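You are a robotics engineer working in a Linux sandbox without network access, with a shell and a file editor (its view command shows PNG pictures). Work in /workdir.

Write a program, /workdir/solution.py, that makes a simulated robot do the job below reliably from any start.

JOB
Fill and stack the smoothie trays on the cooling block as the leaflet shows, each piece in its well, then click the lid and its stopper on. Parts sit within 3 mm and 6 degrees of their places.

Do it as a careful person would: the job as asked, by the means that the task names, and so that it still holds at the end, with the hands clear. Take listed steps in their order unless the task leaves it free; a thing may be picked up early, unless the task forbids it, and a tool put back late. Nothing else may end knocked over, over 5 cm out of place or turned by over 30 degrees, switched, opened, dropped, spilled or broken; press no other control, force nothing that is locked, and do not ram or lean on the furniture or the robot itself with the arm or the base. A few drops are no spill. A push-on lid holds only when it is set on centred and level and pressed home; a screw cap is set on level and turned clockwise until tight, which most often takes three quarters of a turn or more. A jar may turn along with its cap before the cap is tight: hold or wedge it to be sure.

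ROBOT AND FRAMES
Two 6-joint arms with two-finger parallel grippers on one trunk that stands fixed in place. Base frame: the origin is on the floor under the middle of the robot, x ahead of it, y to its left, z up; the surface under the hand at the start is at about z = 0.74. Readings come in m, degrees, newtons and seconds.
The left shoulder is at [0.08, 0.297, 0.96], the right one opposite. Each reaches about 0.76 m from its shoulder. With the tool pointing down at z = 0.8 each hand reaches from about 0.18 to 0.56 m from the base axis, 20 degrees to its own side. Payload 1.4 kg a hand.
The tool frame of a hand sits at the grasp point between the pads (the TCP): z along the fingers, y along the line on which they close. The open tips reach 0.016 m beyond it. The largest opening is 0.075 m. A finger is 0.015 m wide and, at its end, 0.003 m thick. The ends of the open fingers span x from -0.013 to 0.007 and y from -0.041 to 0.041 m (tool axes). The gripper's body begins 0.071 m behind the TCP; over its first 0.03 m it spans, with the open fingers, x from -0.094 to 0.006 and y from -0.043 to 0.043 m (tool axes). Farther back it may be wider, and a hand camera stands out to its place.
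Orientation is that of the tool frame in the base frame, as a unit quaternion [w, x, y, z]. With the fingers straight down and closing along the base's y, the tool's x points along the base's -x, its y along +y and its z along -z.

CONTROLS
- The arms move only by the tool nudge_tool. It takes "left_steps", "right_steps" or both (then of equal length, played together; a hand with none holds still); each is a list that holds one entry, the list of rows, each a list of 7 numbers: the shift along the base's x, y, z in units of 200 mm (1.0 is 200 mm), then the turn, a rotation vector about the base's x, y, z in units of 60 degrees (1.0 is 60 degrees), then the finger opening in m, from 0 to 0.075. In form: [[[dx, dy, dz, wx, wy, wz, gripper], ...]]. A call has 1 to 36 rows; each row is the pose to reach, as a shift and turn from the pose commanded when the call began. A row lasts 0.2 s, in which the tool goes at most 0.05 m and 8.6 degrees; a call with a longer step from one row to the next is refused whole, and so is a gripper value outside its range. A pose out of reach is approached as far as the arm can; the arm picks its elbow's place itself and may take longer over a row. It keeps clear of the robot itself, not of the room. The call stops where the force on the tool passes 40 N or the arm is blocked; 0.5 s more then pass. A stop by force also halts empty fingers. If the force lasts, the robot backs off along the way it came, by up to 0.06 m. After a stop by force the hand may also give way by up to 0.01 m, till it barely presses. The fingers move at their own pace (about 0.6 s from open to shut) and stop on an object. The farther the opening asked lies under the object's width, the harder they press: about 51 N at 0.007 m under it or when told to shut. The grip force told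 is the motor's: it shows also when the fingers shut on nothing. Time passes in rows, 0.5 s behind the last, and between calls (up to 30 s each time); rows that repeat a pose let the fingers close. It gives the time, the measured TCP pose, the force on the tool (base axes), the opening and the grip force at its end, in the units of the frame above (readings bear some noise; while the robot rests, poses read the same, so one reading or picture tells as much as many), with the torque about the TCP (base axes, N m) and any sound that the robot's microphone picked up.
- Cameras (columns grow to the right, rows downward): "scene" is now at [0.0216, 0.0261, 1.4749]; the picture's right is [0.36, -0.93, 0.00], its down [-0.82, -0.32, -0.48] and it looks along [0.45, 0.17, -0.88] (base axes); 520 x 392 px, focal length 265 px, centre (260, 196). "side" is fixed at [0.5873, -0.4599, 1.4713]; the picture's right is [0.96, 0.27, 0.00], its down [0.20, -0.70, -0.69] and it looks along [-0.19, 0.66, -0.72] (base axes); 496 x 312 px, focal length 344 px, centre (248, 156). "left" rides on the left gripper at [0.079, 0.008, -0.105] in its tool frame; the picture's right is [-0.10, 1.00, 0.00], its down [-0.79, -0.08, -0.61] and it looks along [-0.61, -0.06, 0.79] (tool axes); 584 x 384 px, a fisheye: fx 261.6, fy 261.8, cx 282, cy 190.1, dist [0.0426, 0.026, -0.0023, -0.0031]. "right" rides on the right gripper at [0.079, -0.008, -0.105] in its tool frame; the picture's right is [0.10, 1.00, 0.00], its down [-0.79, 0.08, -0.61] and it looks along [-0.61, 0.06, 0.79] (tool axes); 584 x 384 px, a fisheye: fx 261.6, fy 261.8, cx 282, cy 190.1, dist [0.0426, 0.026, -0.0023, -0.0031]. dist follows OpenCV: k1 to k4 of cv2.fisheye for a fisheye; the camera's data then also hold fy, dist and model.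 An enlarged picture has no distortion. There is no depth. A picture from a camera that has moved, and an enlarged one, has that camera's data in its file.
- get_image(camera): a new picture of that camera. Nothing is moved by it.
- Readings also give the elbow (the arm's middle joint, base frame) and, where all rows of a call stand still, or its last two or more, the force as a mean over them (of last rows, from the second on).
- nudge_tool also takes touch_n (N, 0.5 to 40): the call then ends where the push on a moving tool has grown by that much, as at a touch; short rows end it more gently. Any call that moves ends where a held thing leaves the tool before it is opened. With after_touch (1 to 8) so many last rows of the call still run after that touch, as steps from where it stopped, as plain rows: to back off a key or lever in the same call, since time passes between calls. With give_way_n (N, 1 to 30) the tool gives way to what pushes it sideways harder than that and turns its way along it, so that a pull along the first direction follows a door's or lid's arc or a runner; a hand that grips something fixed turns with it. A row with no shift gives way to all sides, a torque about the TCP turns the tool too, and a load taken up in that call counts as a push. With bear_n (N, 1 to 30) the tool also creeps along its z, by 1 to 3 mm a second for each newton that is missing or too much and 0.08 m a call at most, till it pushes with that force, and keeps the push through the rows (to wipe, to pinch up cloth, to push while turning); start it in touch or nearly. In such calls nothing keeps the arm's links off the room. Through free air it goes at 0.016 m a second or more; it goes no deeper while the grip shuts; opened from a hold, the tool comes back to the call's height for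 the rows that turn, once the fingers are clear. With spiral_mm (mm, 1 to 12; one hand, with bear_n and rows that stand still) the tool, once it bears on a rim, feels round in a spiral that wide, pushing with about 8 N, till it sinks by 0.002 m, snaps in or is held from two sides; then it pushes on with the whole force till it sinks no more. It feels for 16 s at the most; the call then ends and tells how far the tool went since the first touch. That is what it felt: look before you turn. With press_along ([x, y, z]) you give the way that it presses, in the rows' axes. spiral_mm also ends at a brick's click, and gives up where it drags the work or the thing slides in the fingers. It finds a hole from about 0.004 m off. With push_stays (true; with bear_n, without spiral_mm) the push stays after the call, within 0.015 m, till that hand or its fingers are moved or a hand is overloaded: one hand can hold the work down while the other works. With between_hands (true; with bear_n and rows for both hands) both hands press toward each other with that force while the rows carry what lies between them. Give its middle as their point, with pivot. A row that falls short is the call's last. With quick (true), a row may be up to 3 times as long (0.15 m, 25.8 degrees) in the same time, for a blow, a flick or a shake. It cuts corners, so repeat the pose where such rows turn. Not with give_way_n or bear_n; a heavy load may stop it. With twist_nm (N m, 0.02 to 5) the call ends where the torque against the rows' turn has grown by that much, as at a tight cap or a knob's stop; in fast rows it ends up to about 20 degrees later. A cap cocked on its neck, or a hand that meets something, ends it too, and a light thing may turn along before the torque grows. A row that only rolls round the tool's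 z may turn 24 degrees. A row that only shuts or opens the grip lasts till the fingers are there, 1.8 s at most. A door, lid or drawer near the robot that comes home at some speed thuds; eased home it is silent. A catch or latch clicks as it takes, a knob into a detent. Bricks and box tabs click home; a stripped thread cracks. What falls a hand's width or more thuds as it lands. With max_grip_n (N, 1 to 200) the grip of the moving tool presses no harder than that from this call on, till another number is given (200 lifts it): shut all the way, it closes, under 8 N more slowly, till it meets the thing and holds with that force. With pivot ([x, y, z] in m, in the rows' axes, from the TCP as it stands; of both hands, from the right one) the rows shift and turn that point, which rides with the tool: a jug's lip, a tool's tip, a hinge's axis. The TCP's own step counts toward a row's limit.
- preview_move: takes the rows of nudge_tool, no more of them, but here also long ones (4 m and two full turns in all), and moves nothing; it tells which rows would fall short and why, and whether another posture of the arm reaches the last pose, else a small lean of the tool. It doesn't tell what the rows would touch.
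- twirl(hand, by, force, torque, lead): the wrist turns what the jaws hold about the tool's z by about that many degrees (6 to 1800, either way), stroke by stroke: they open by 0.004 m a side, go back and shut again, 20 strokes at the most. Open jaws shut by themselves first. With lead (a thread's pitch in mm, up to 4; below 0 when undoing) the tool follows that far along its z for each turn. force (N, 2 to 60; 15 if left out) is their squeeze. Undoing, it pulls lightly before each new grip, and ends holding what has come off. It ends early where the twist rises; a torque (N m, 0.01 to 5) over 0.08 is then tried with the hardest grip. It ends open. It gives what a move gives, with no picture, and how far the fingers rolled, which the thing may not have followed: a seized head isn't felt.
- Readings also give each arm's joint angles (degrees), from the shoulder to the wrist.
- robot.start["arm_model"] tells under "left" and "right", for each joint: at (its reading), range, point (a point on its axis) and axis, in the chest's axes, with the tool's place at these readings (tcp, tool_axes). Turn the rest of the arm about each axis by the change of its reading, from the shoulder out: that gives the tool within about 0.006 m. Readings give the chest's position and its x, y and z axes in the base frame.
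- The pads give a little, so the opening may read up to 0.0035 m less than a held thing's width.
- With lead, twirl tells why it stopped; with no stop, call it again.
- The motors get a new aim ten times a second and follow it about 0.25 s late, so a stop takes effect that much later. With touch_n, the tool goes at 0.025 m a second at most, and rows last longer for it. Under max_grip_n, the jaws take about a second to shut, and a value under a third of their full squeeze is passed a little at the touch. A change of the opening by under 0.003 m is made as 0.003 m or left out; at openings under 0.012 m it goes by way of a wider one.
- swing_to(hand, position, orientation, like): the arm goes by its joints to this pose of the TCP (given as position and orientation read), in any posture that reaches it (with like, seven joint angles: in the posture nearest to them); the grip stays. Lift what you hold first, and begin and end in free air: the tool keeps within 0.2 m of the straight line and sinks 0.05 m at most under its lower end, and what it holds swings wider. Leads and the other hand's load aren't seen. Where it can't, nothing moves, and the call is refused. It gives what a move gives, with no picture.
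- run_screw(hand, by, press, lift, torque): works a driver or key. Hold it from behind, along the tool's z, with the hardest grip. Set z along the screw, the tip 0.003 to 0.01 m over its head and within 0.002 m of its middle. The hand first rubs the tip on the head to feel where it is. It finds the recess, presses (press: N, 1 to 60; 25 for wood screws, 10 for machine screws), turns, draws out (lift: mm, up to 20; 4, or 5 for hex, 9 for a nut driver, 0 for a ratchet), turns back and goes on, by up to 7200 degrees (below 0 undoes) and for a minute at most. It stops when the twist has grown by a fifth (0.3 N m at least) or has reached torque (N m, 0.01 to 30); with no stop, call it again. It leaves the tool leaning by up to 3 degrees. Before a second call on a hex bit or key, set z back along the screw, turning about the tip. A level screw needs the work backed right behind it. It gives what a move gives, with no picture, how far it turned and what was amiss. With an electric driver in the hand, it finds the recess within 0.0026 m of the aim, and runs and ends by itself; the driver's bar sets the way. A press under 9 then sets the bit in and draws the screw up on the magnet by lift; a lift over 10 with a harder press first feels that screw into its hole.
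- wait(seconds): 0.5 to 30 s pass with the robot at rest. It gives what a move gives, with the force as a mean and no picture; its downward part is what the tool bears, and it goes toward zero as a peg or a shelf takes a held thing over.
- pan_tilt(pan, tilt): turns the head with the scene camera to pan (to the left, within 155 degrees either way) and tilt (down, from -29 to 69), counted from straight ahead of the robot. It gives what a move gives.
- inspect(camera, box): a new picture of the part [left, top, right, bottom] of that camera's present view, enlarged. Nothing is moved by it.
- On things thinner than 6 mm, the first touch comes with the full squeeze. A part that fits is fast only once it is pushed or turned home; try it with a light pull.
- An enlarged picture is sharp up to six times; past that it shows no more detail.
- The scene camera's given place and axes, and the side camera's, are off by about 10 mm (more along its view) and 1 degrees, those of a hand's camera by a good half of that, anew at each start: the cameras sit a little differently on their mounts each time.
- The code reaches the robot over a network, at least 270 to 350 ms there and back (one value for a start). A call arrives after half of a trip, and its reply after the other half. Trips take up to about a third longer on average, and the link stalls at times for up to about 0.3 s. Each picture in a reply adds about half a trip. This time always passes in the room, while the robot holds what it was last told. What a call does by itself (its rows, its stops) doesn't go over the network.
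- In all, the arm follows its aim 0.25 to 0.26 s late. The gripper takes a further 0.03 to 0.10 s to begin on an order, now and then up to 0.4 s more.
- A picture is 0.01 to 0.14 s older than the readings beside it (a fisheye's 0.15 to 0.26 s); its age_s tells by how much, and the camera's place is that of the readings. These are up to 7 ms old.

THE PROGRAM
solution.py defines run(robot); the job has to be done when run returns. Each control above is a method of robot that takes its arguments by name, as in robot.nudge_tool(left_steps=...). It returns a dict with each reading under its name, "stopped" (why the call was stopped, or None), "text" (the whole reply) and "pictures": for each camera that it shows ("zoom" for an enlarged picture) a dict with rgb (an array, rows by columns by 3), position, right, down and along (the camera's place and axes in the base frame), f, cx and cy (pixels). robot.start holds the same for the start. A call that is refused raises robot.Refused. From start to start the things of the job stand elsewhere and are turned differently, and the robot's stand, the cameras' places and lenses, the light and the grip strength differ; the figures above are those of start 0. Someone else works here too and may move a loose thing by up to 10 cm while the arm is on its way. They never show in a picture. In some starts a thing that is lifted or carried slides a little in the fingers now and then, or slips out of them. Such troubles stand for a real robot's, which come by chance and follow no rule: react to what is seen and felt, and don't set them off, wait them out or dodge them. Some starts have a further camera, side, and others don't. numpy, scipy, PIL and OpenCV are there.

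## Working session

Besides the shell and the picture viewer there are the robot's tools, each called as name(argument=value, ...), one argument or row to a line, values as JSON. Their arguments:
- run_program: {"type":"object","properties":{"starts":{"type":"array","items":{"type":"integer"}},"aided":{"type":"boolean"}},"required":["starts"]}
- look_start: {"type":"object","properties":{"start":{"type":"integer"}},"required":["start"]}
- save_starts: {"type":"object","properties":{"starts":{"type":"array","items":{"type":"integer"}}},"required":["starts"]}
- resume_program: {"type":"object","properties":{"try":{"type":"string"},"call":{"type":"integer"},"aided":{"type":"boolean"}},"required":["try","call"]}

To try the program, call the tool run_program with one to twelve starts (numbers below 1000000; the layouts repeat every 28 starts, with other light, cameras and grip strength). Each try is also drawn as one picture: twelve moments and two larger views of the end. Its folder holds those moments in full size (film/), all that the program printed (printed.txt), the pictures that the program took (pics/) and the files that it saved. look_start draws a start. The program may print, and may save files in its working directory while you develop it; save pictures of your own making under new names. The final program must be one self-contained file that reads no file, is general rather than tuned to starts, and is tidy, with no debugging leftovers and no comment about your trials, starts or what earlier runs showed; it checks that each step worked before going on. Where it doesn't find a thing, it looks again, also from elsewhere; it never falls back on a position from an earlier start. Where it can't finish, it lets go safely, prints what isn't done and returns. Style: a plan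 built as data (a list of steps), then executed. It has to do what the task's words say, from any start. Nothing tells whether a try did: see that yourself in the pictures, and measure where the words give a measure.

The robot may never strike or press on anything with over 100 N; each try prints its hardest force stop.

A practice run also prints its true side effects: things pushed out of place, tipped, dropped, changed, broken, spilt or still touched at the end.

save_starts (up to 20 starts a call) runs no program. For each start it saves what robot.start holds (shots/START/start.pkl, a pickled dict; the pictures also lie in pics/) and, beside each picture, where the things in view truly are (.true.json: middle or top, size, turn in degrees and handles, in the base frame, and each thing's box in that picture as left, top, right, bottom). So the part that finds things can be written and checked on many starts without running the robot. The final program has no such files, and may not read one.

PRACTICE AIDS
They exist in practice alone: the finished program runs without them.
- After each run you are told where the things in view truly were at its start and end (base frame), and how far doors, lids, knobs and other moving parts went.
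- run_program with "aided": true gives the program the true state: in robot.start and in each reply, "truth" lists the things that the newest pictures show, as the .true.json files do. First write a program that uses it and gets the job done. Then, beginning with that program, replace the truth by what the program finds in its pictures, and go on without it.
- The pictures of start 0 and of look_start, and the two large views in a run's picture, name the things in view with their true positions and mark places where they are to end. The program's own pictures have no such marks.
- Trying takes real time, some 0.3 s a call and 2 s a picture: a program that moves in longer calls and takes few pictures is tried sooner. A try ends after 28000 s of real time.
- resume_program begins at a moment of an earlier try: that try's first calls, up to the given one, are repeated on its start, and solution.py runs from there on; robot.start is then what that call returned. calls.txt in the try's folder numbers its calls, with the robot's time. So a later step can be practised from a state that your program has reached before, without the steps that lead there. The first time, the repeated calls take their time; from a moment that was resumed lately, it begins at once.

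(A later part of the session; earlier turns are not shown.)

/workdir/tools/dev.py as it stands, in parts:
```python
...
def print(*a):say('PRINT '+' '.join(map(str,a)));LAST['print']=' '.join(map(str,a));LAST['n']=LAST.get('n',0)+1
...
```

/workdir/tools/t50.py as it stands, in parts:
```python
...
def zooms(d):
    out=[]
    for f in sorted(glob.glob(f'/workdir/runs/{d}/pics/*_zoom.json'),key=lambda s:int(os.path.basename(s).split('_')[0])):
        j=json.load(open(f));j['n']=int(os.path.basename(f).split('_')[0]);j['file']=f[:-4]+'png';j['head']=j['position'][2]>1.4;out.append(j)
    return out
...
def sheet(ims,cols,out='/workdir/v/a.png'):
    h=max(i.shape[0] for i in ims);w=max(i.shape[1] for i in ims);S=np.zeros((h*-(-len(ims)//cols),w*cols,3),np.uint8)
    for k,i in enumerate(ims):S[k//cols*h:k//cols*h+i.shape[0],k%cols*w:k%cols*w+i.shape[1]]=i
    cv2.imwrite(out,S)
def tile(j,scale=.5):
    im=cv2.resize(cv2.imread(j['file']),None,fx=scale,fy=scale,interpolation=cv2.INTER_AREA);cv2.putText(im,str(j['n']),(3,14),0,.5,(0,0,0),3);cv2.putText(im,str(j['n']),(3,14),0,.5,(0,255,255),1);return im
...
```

View /workdir/v/a.png

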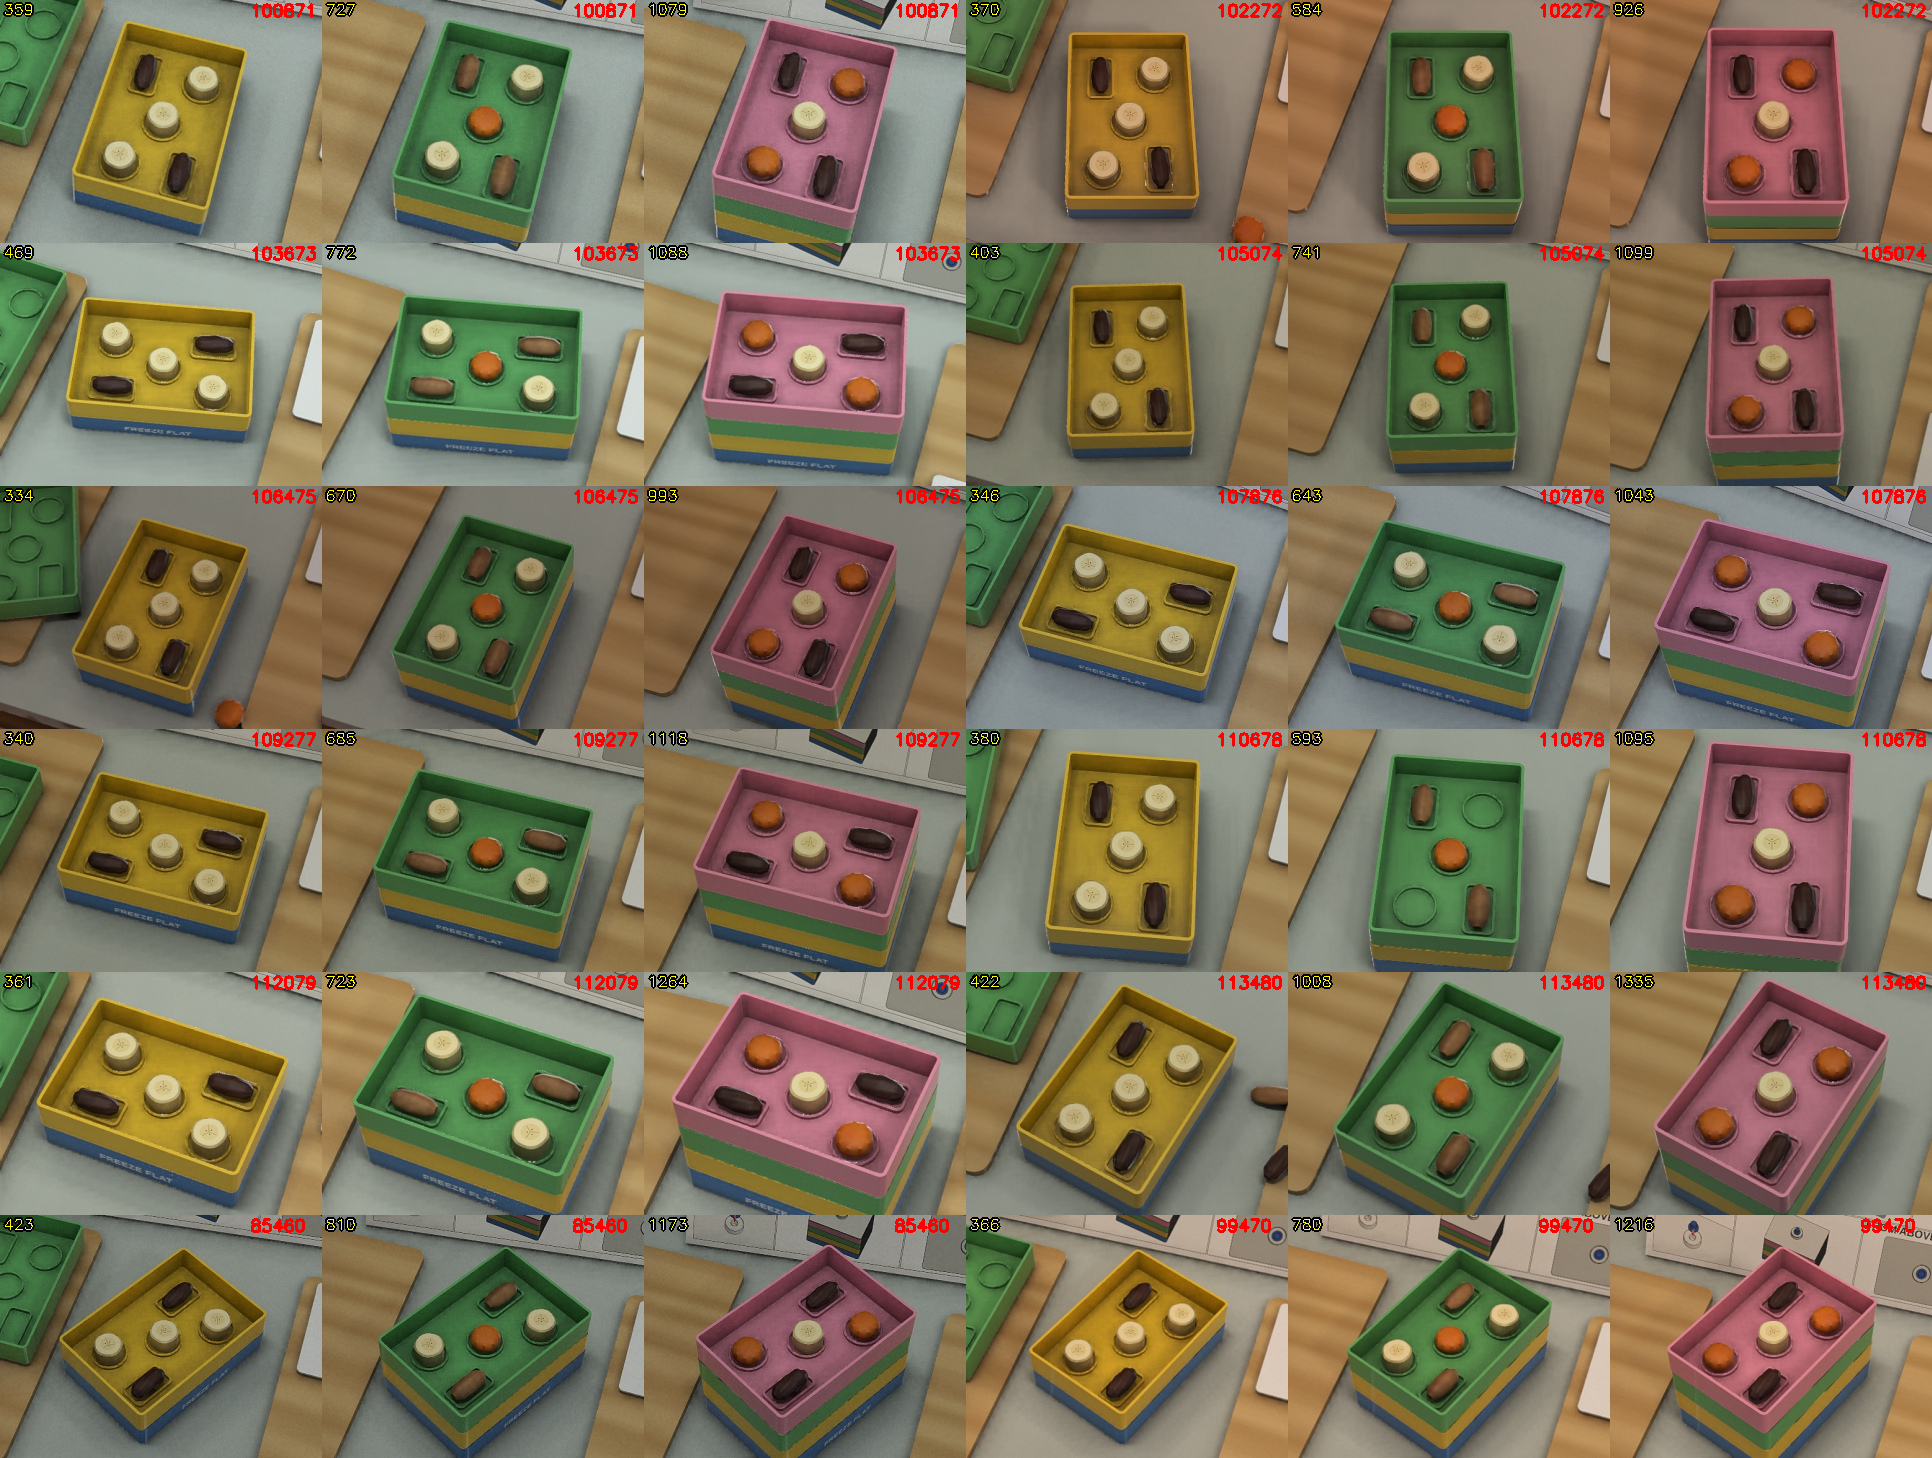

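View /workdir/v/b.png

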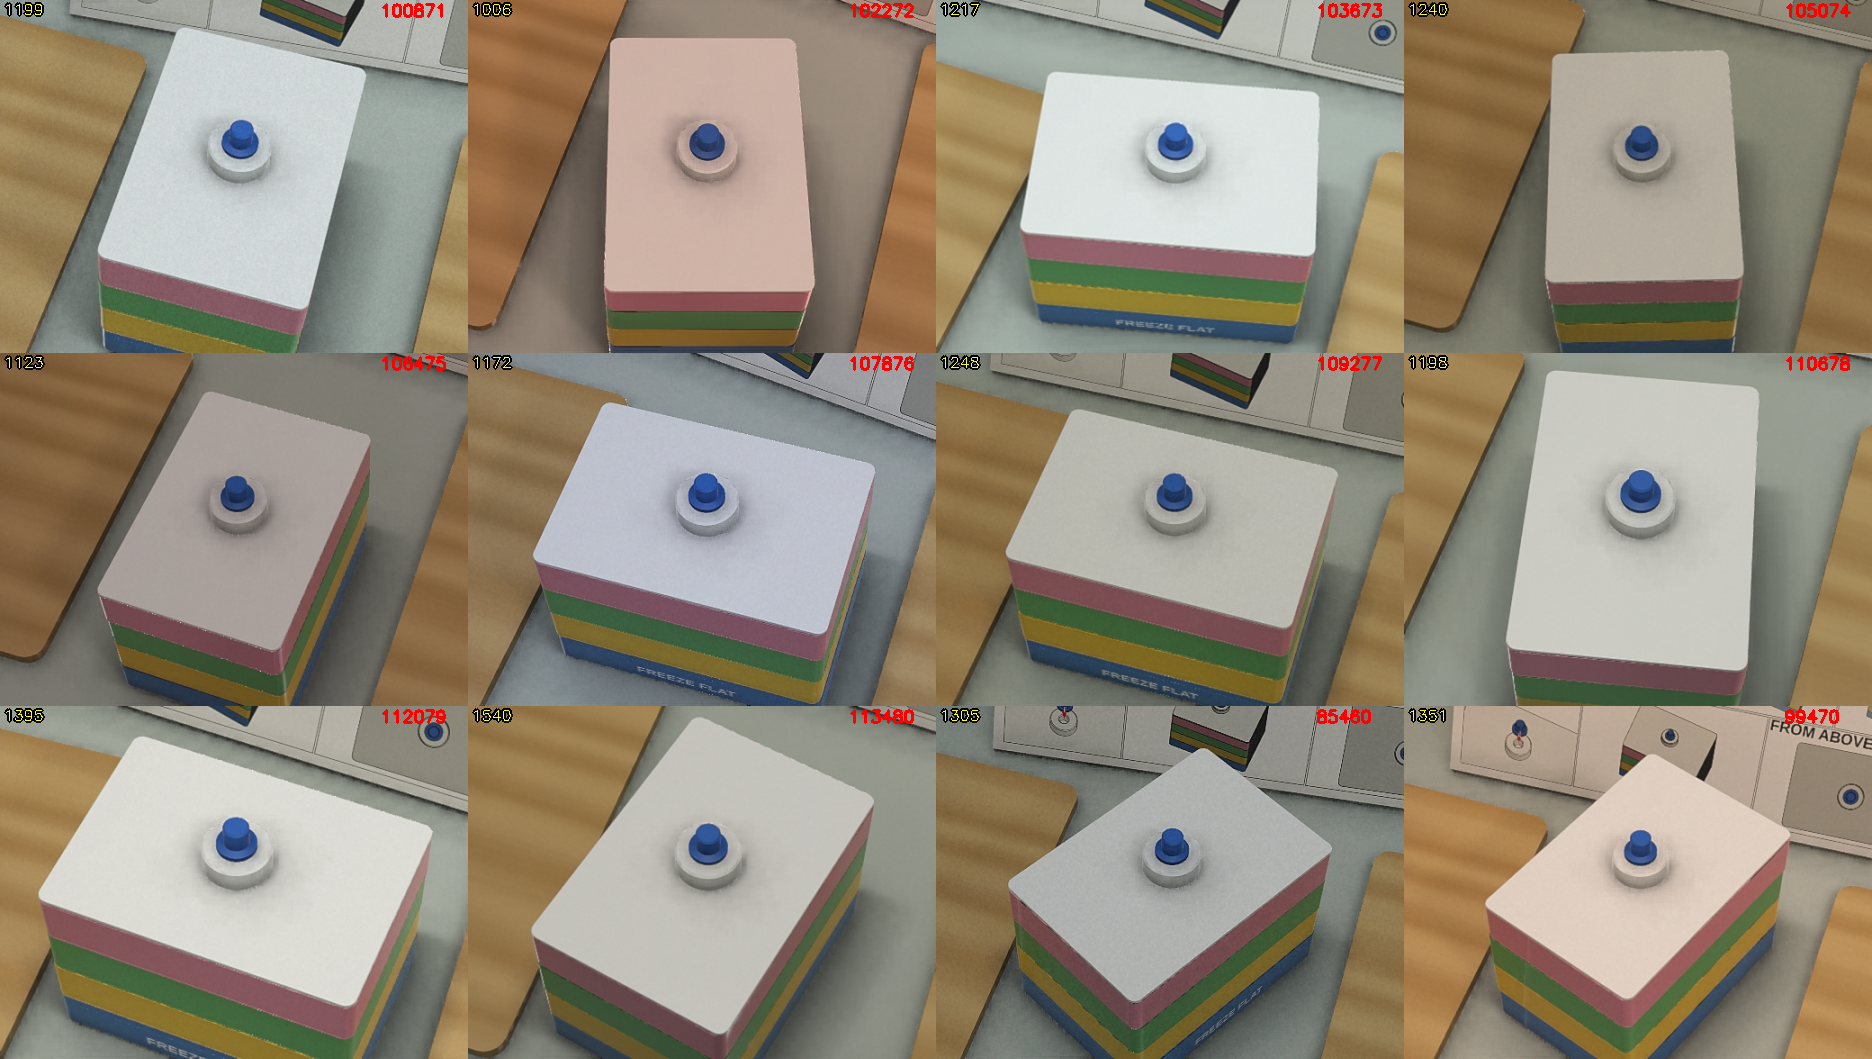

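```bash
cd /workdir; cmp solution.py solution_079.py && cmp solution.py runs/079_start113480/solution.py && echo identical; grep -n "open(\|truth\|pickle\|imwrite\|sleep\|TODO\|trial" solution.py | grep -v "arm.open\|def open\|self.open"; grep -n "print(" solution.py; grep -n "^import\|^from" solution.py; grep -n "^ *#" solution.py | cut -c1-150; tools/r <<'E'
from t50 import *
A=[j for j in zooms('079_start113480') if not j['head']]
a=[j for j in A if 740<j['n']<960];b=[j for j in A if j['n']>1400];print(len(a),len(b))
sheet([tile(j,.36) for j in a+b],10)
E
```

```text
identical
2204:            print(f"{describe(todo[0])}: {setback}")
2213:    print("Not done: " + "; ".join(left) if left else "All steps are done.")
7:from collections import Counter, namedtuple
8:from contextlib import suppress
9:from dataclasses import dataclass, field
10:from itertools import combinations, product
12:import cv2
13:import numpy as np
14:from numpy.linalg import inv, norm
15:from scipy import ndimage
16:from scipy.optimize import least_squares
17:from scipy.spatial.transform import Rotation
27:# ---------------------------------------------------------------- geometry
113:# ---------------------------------------------------------------- the parts
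128:# Each material lies along a streak in (log R/G, log G/B), counted from the table's colour: end, end, width.
217:# The room that each part takes up, as convex solids.
227:# Cross-sections of a finger in the tool frame: z, least x, greatest x, inner and outer face beyond the pad.
241:# ---------------------------------------------------------------- the surroundings
253:# The plate that carries the arms, and the leaflet that leans back behind the board (from the board's middle).
259:# ---------------------------------------------------------------- seeing
570:# ---------------------------------------------------------------- an arm's links
572:# Joints: azimuth, shoulder, elbow, wrist, side, roll.
640:    # Joint zeros, base shift, base tilt, camera turn about the fingertips, sag of five links.
692:# ---------------------------------------------------------------- cameras and arms
936:# ---------------------------------------------------------------- finding things
941:# The lid's single outline tells its distance poorly, so its height is taken from what it lies on or is held by.
1384:# ---------------------------------------------------------------- keeping clear and choosing grips
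1645:# ---------------------------------------------------------------- handling
2165:# ---------------------------------------------------------------- the plan
2167:# What the leaflet shows in each tray's wells, from the bottom tray up.
33 18
```

View /workdir/v/a.png

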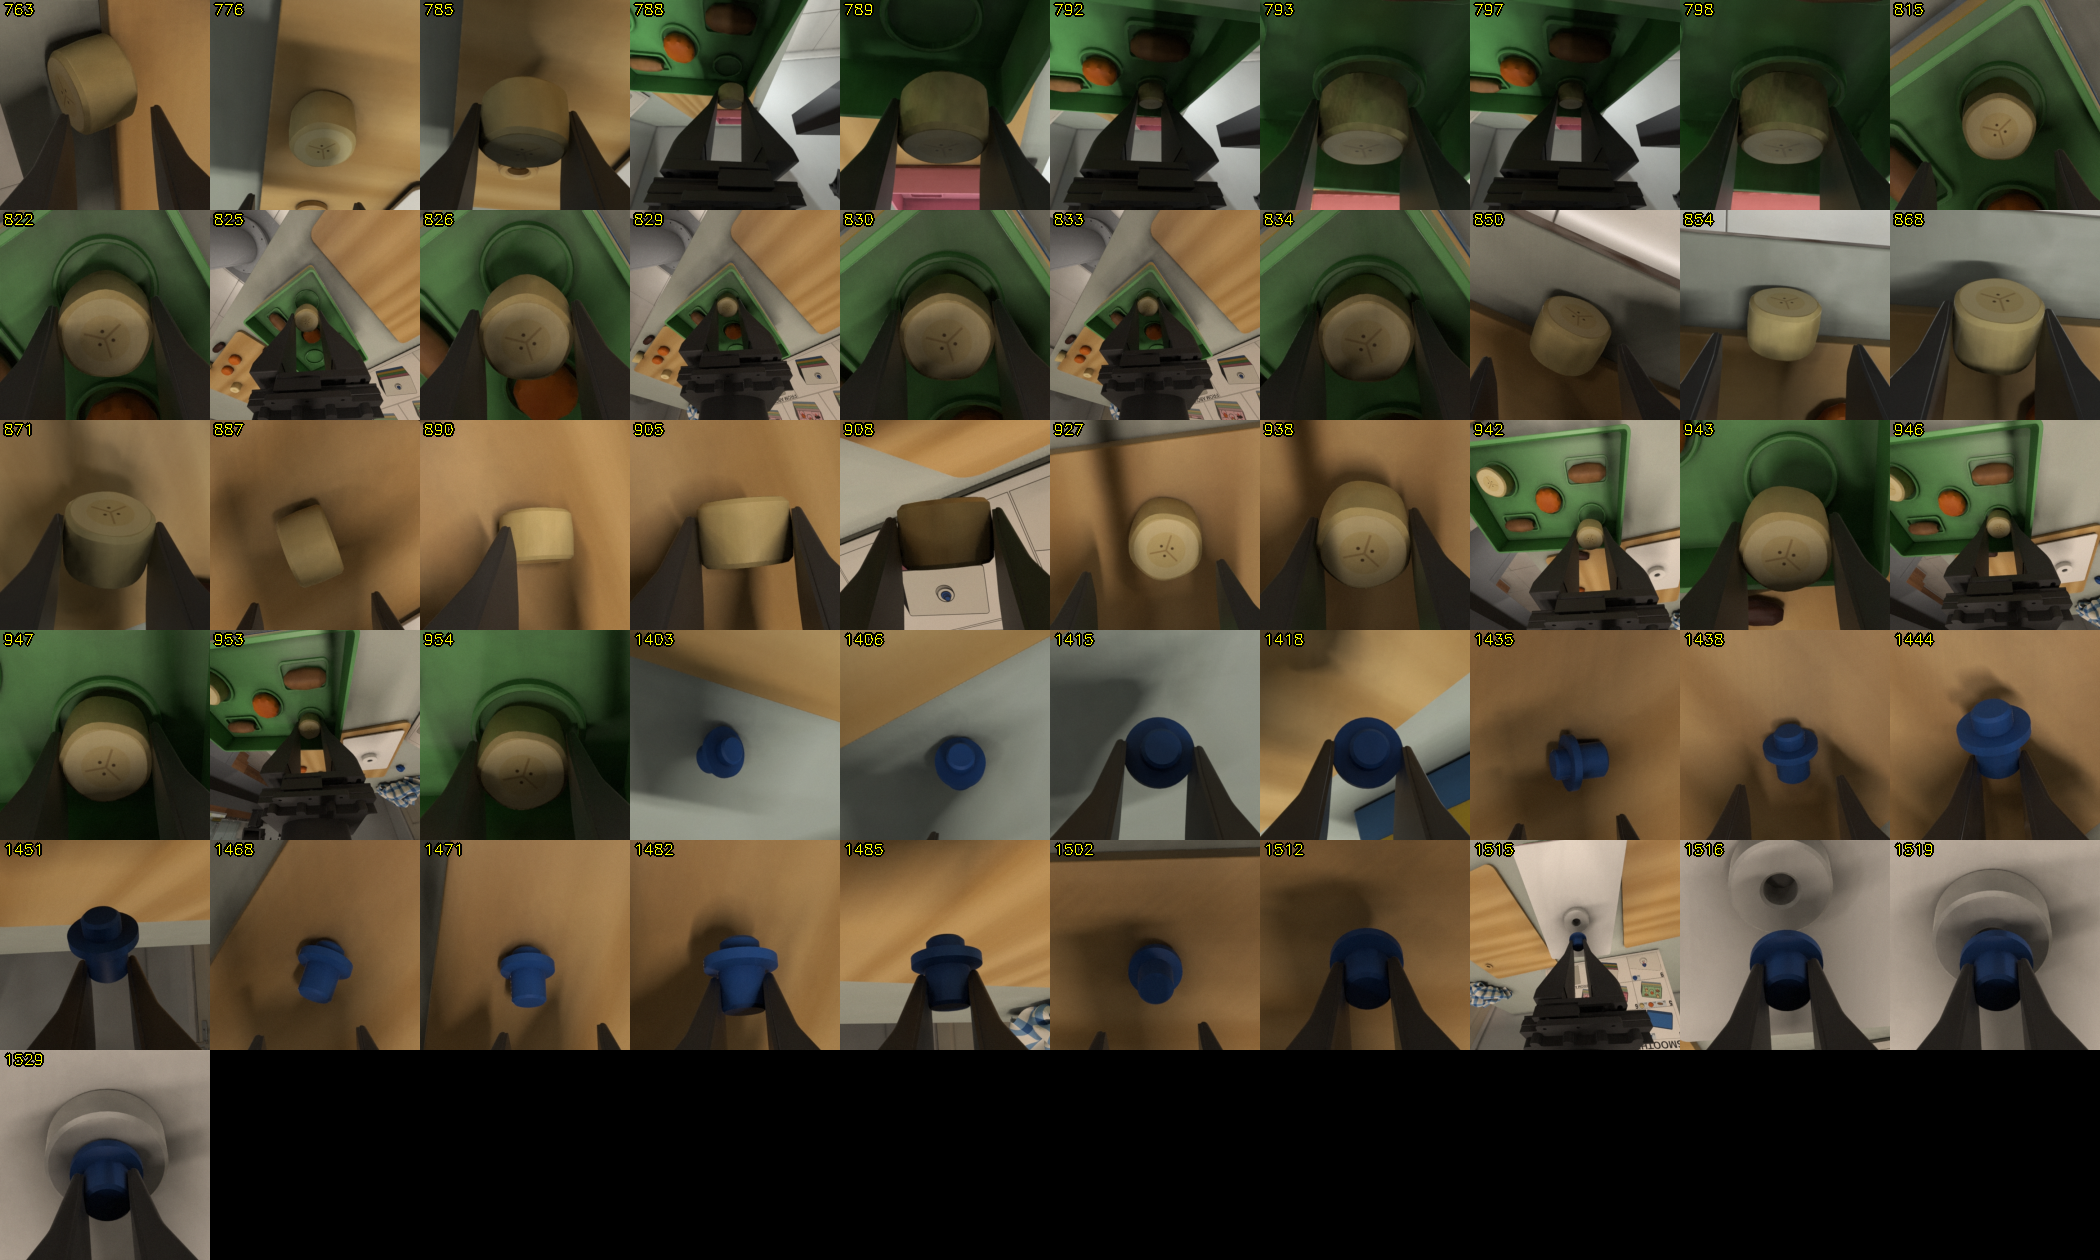

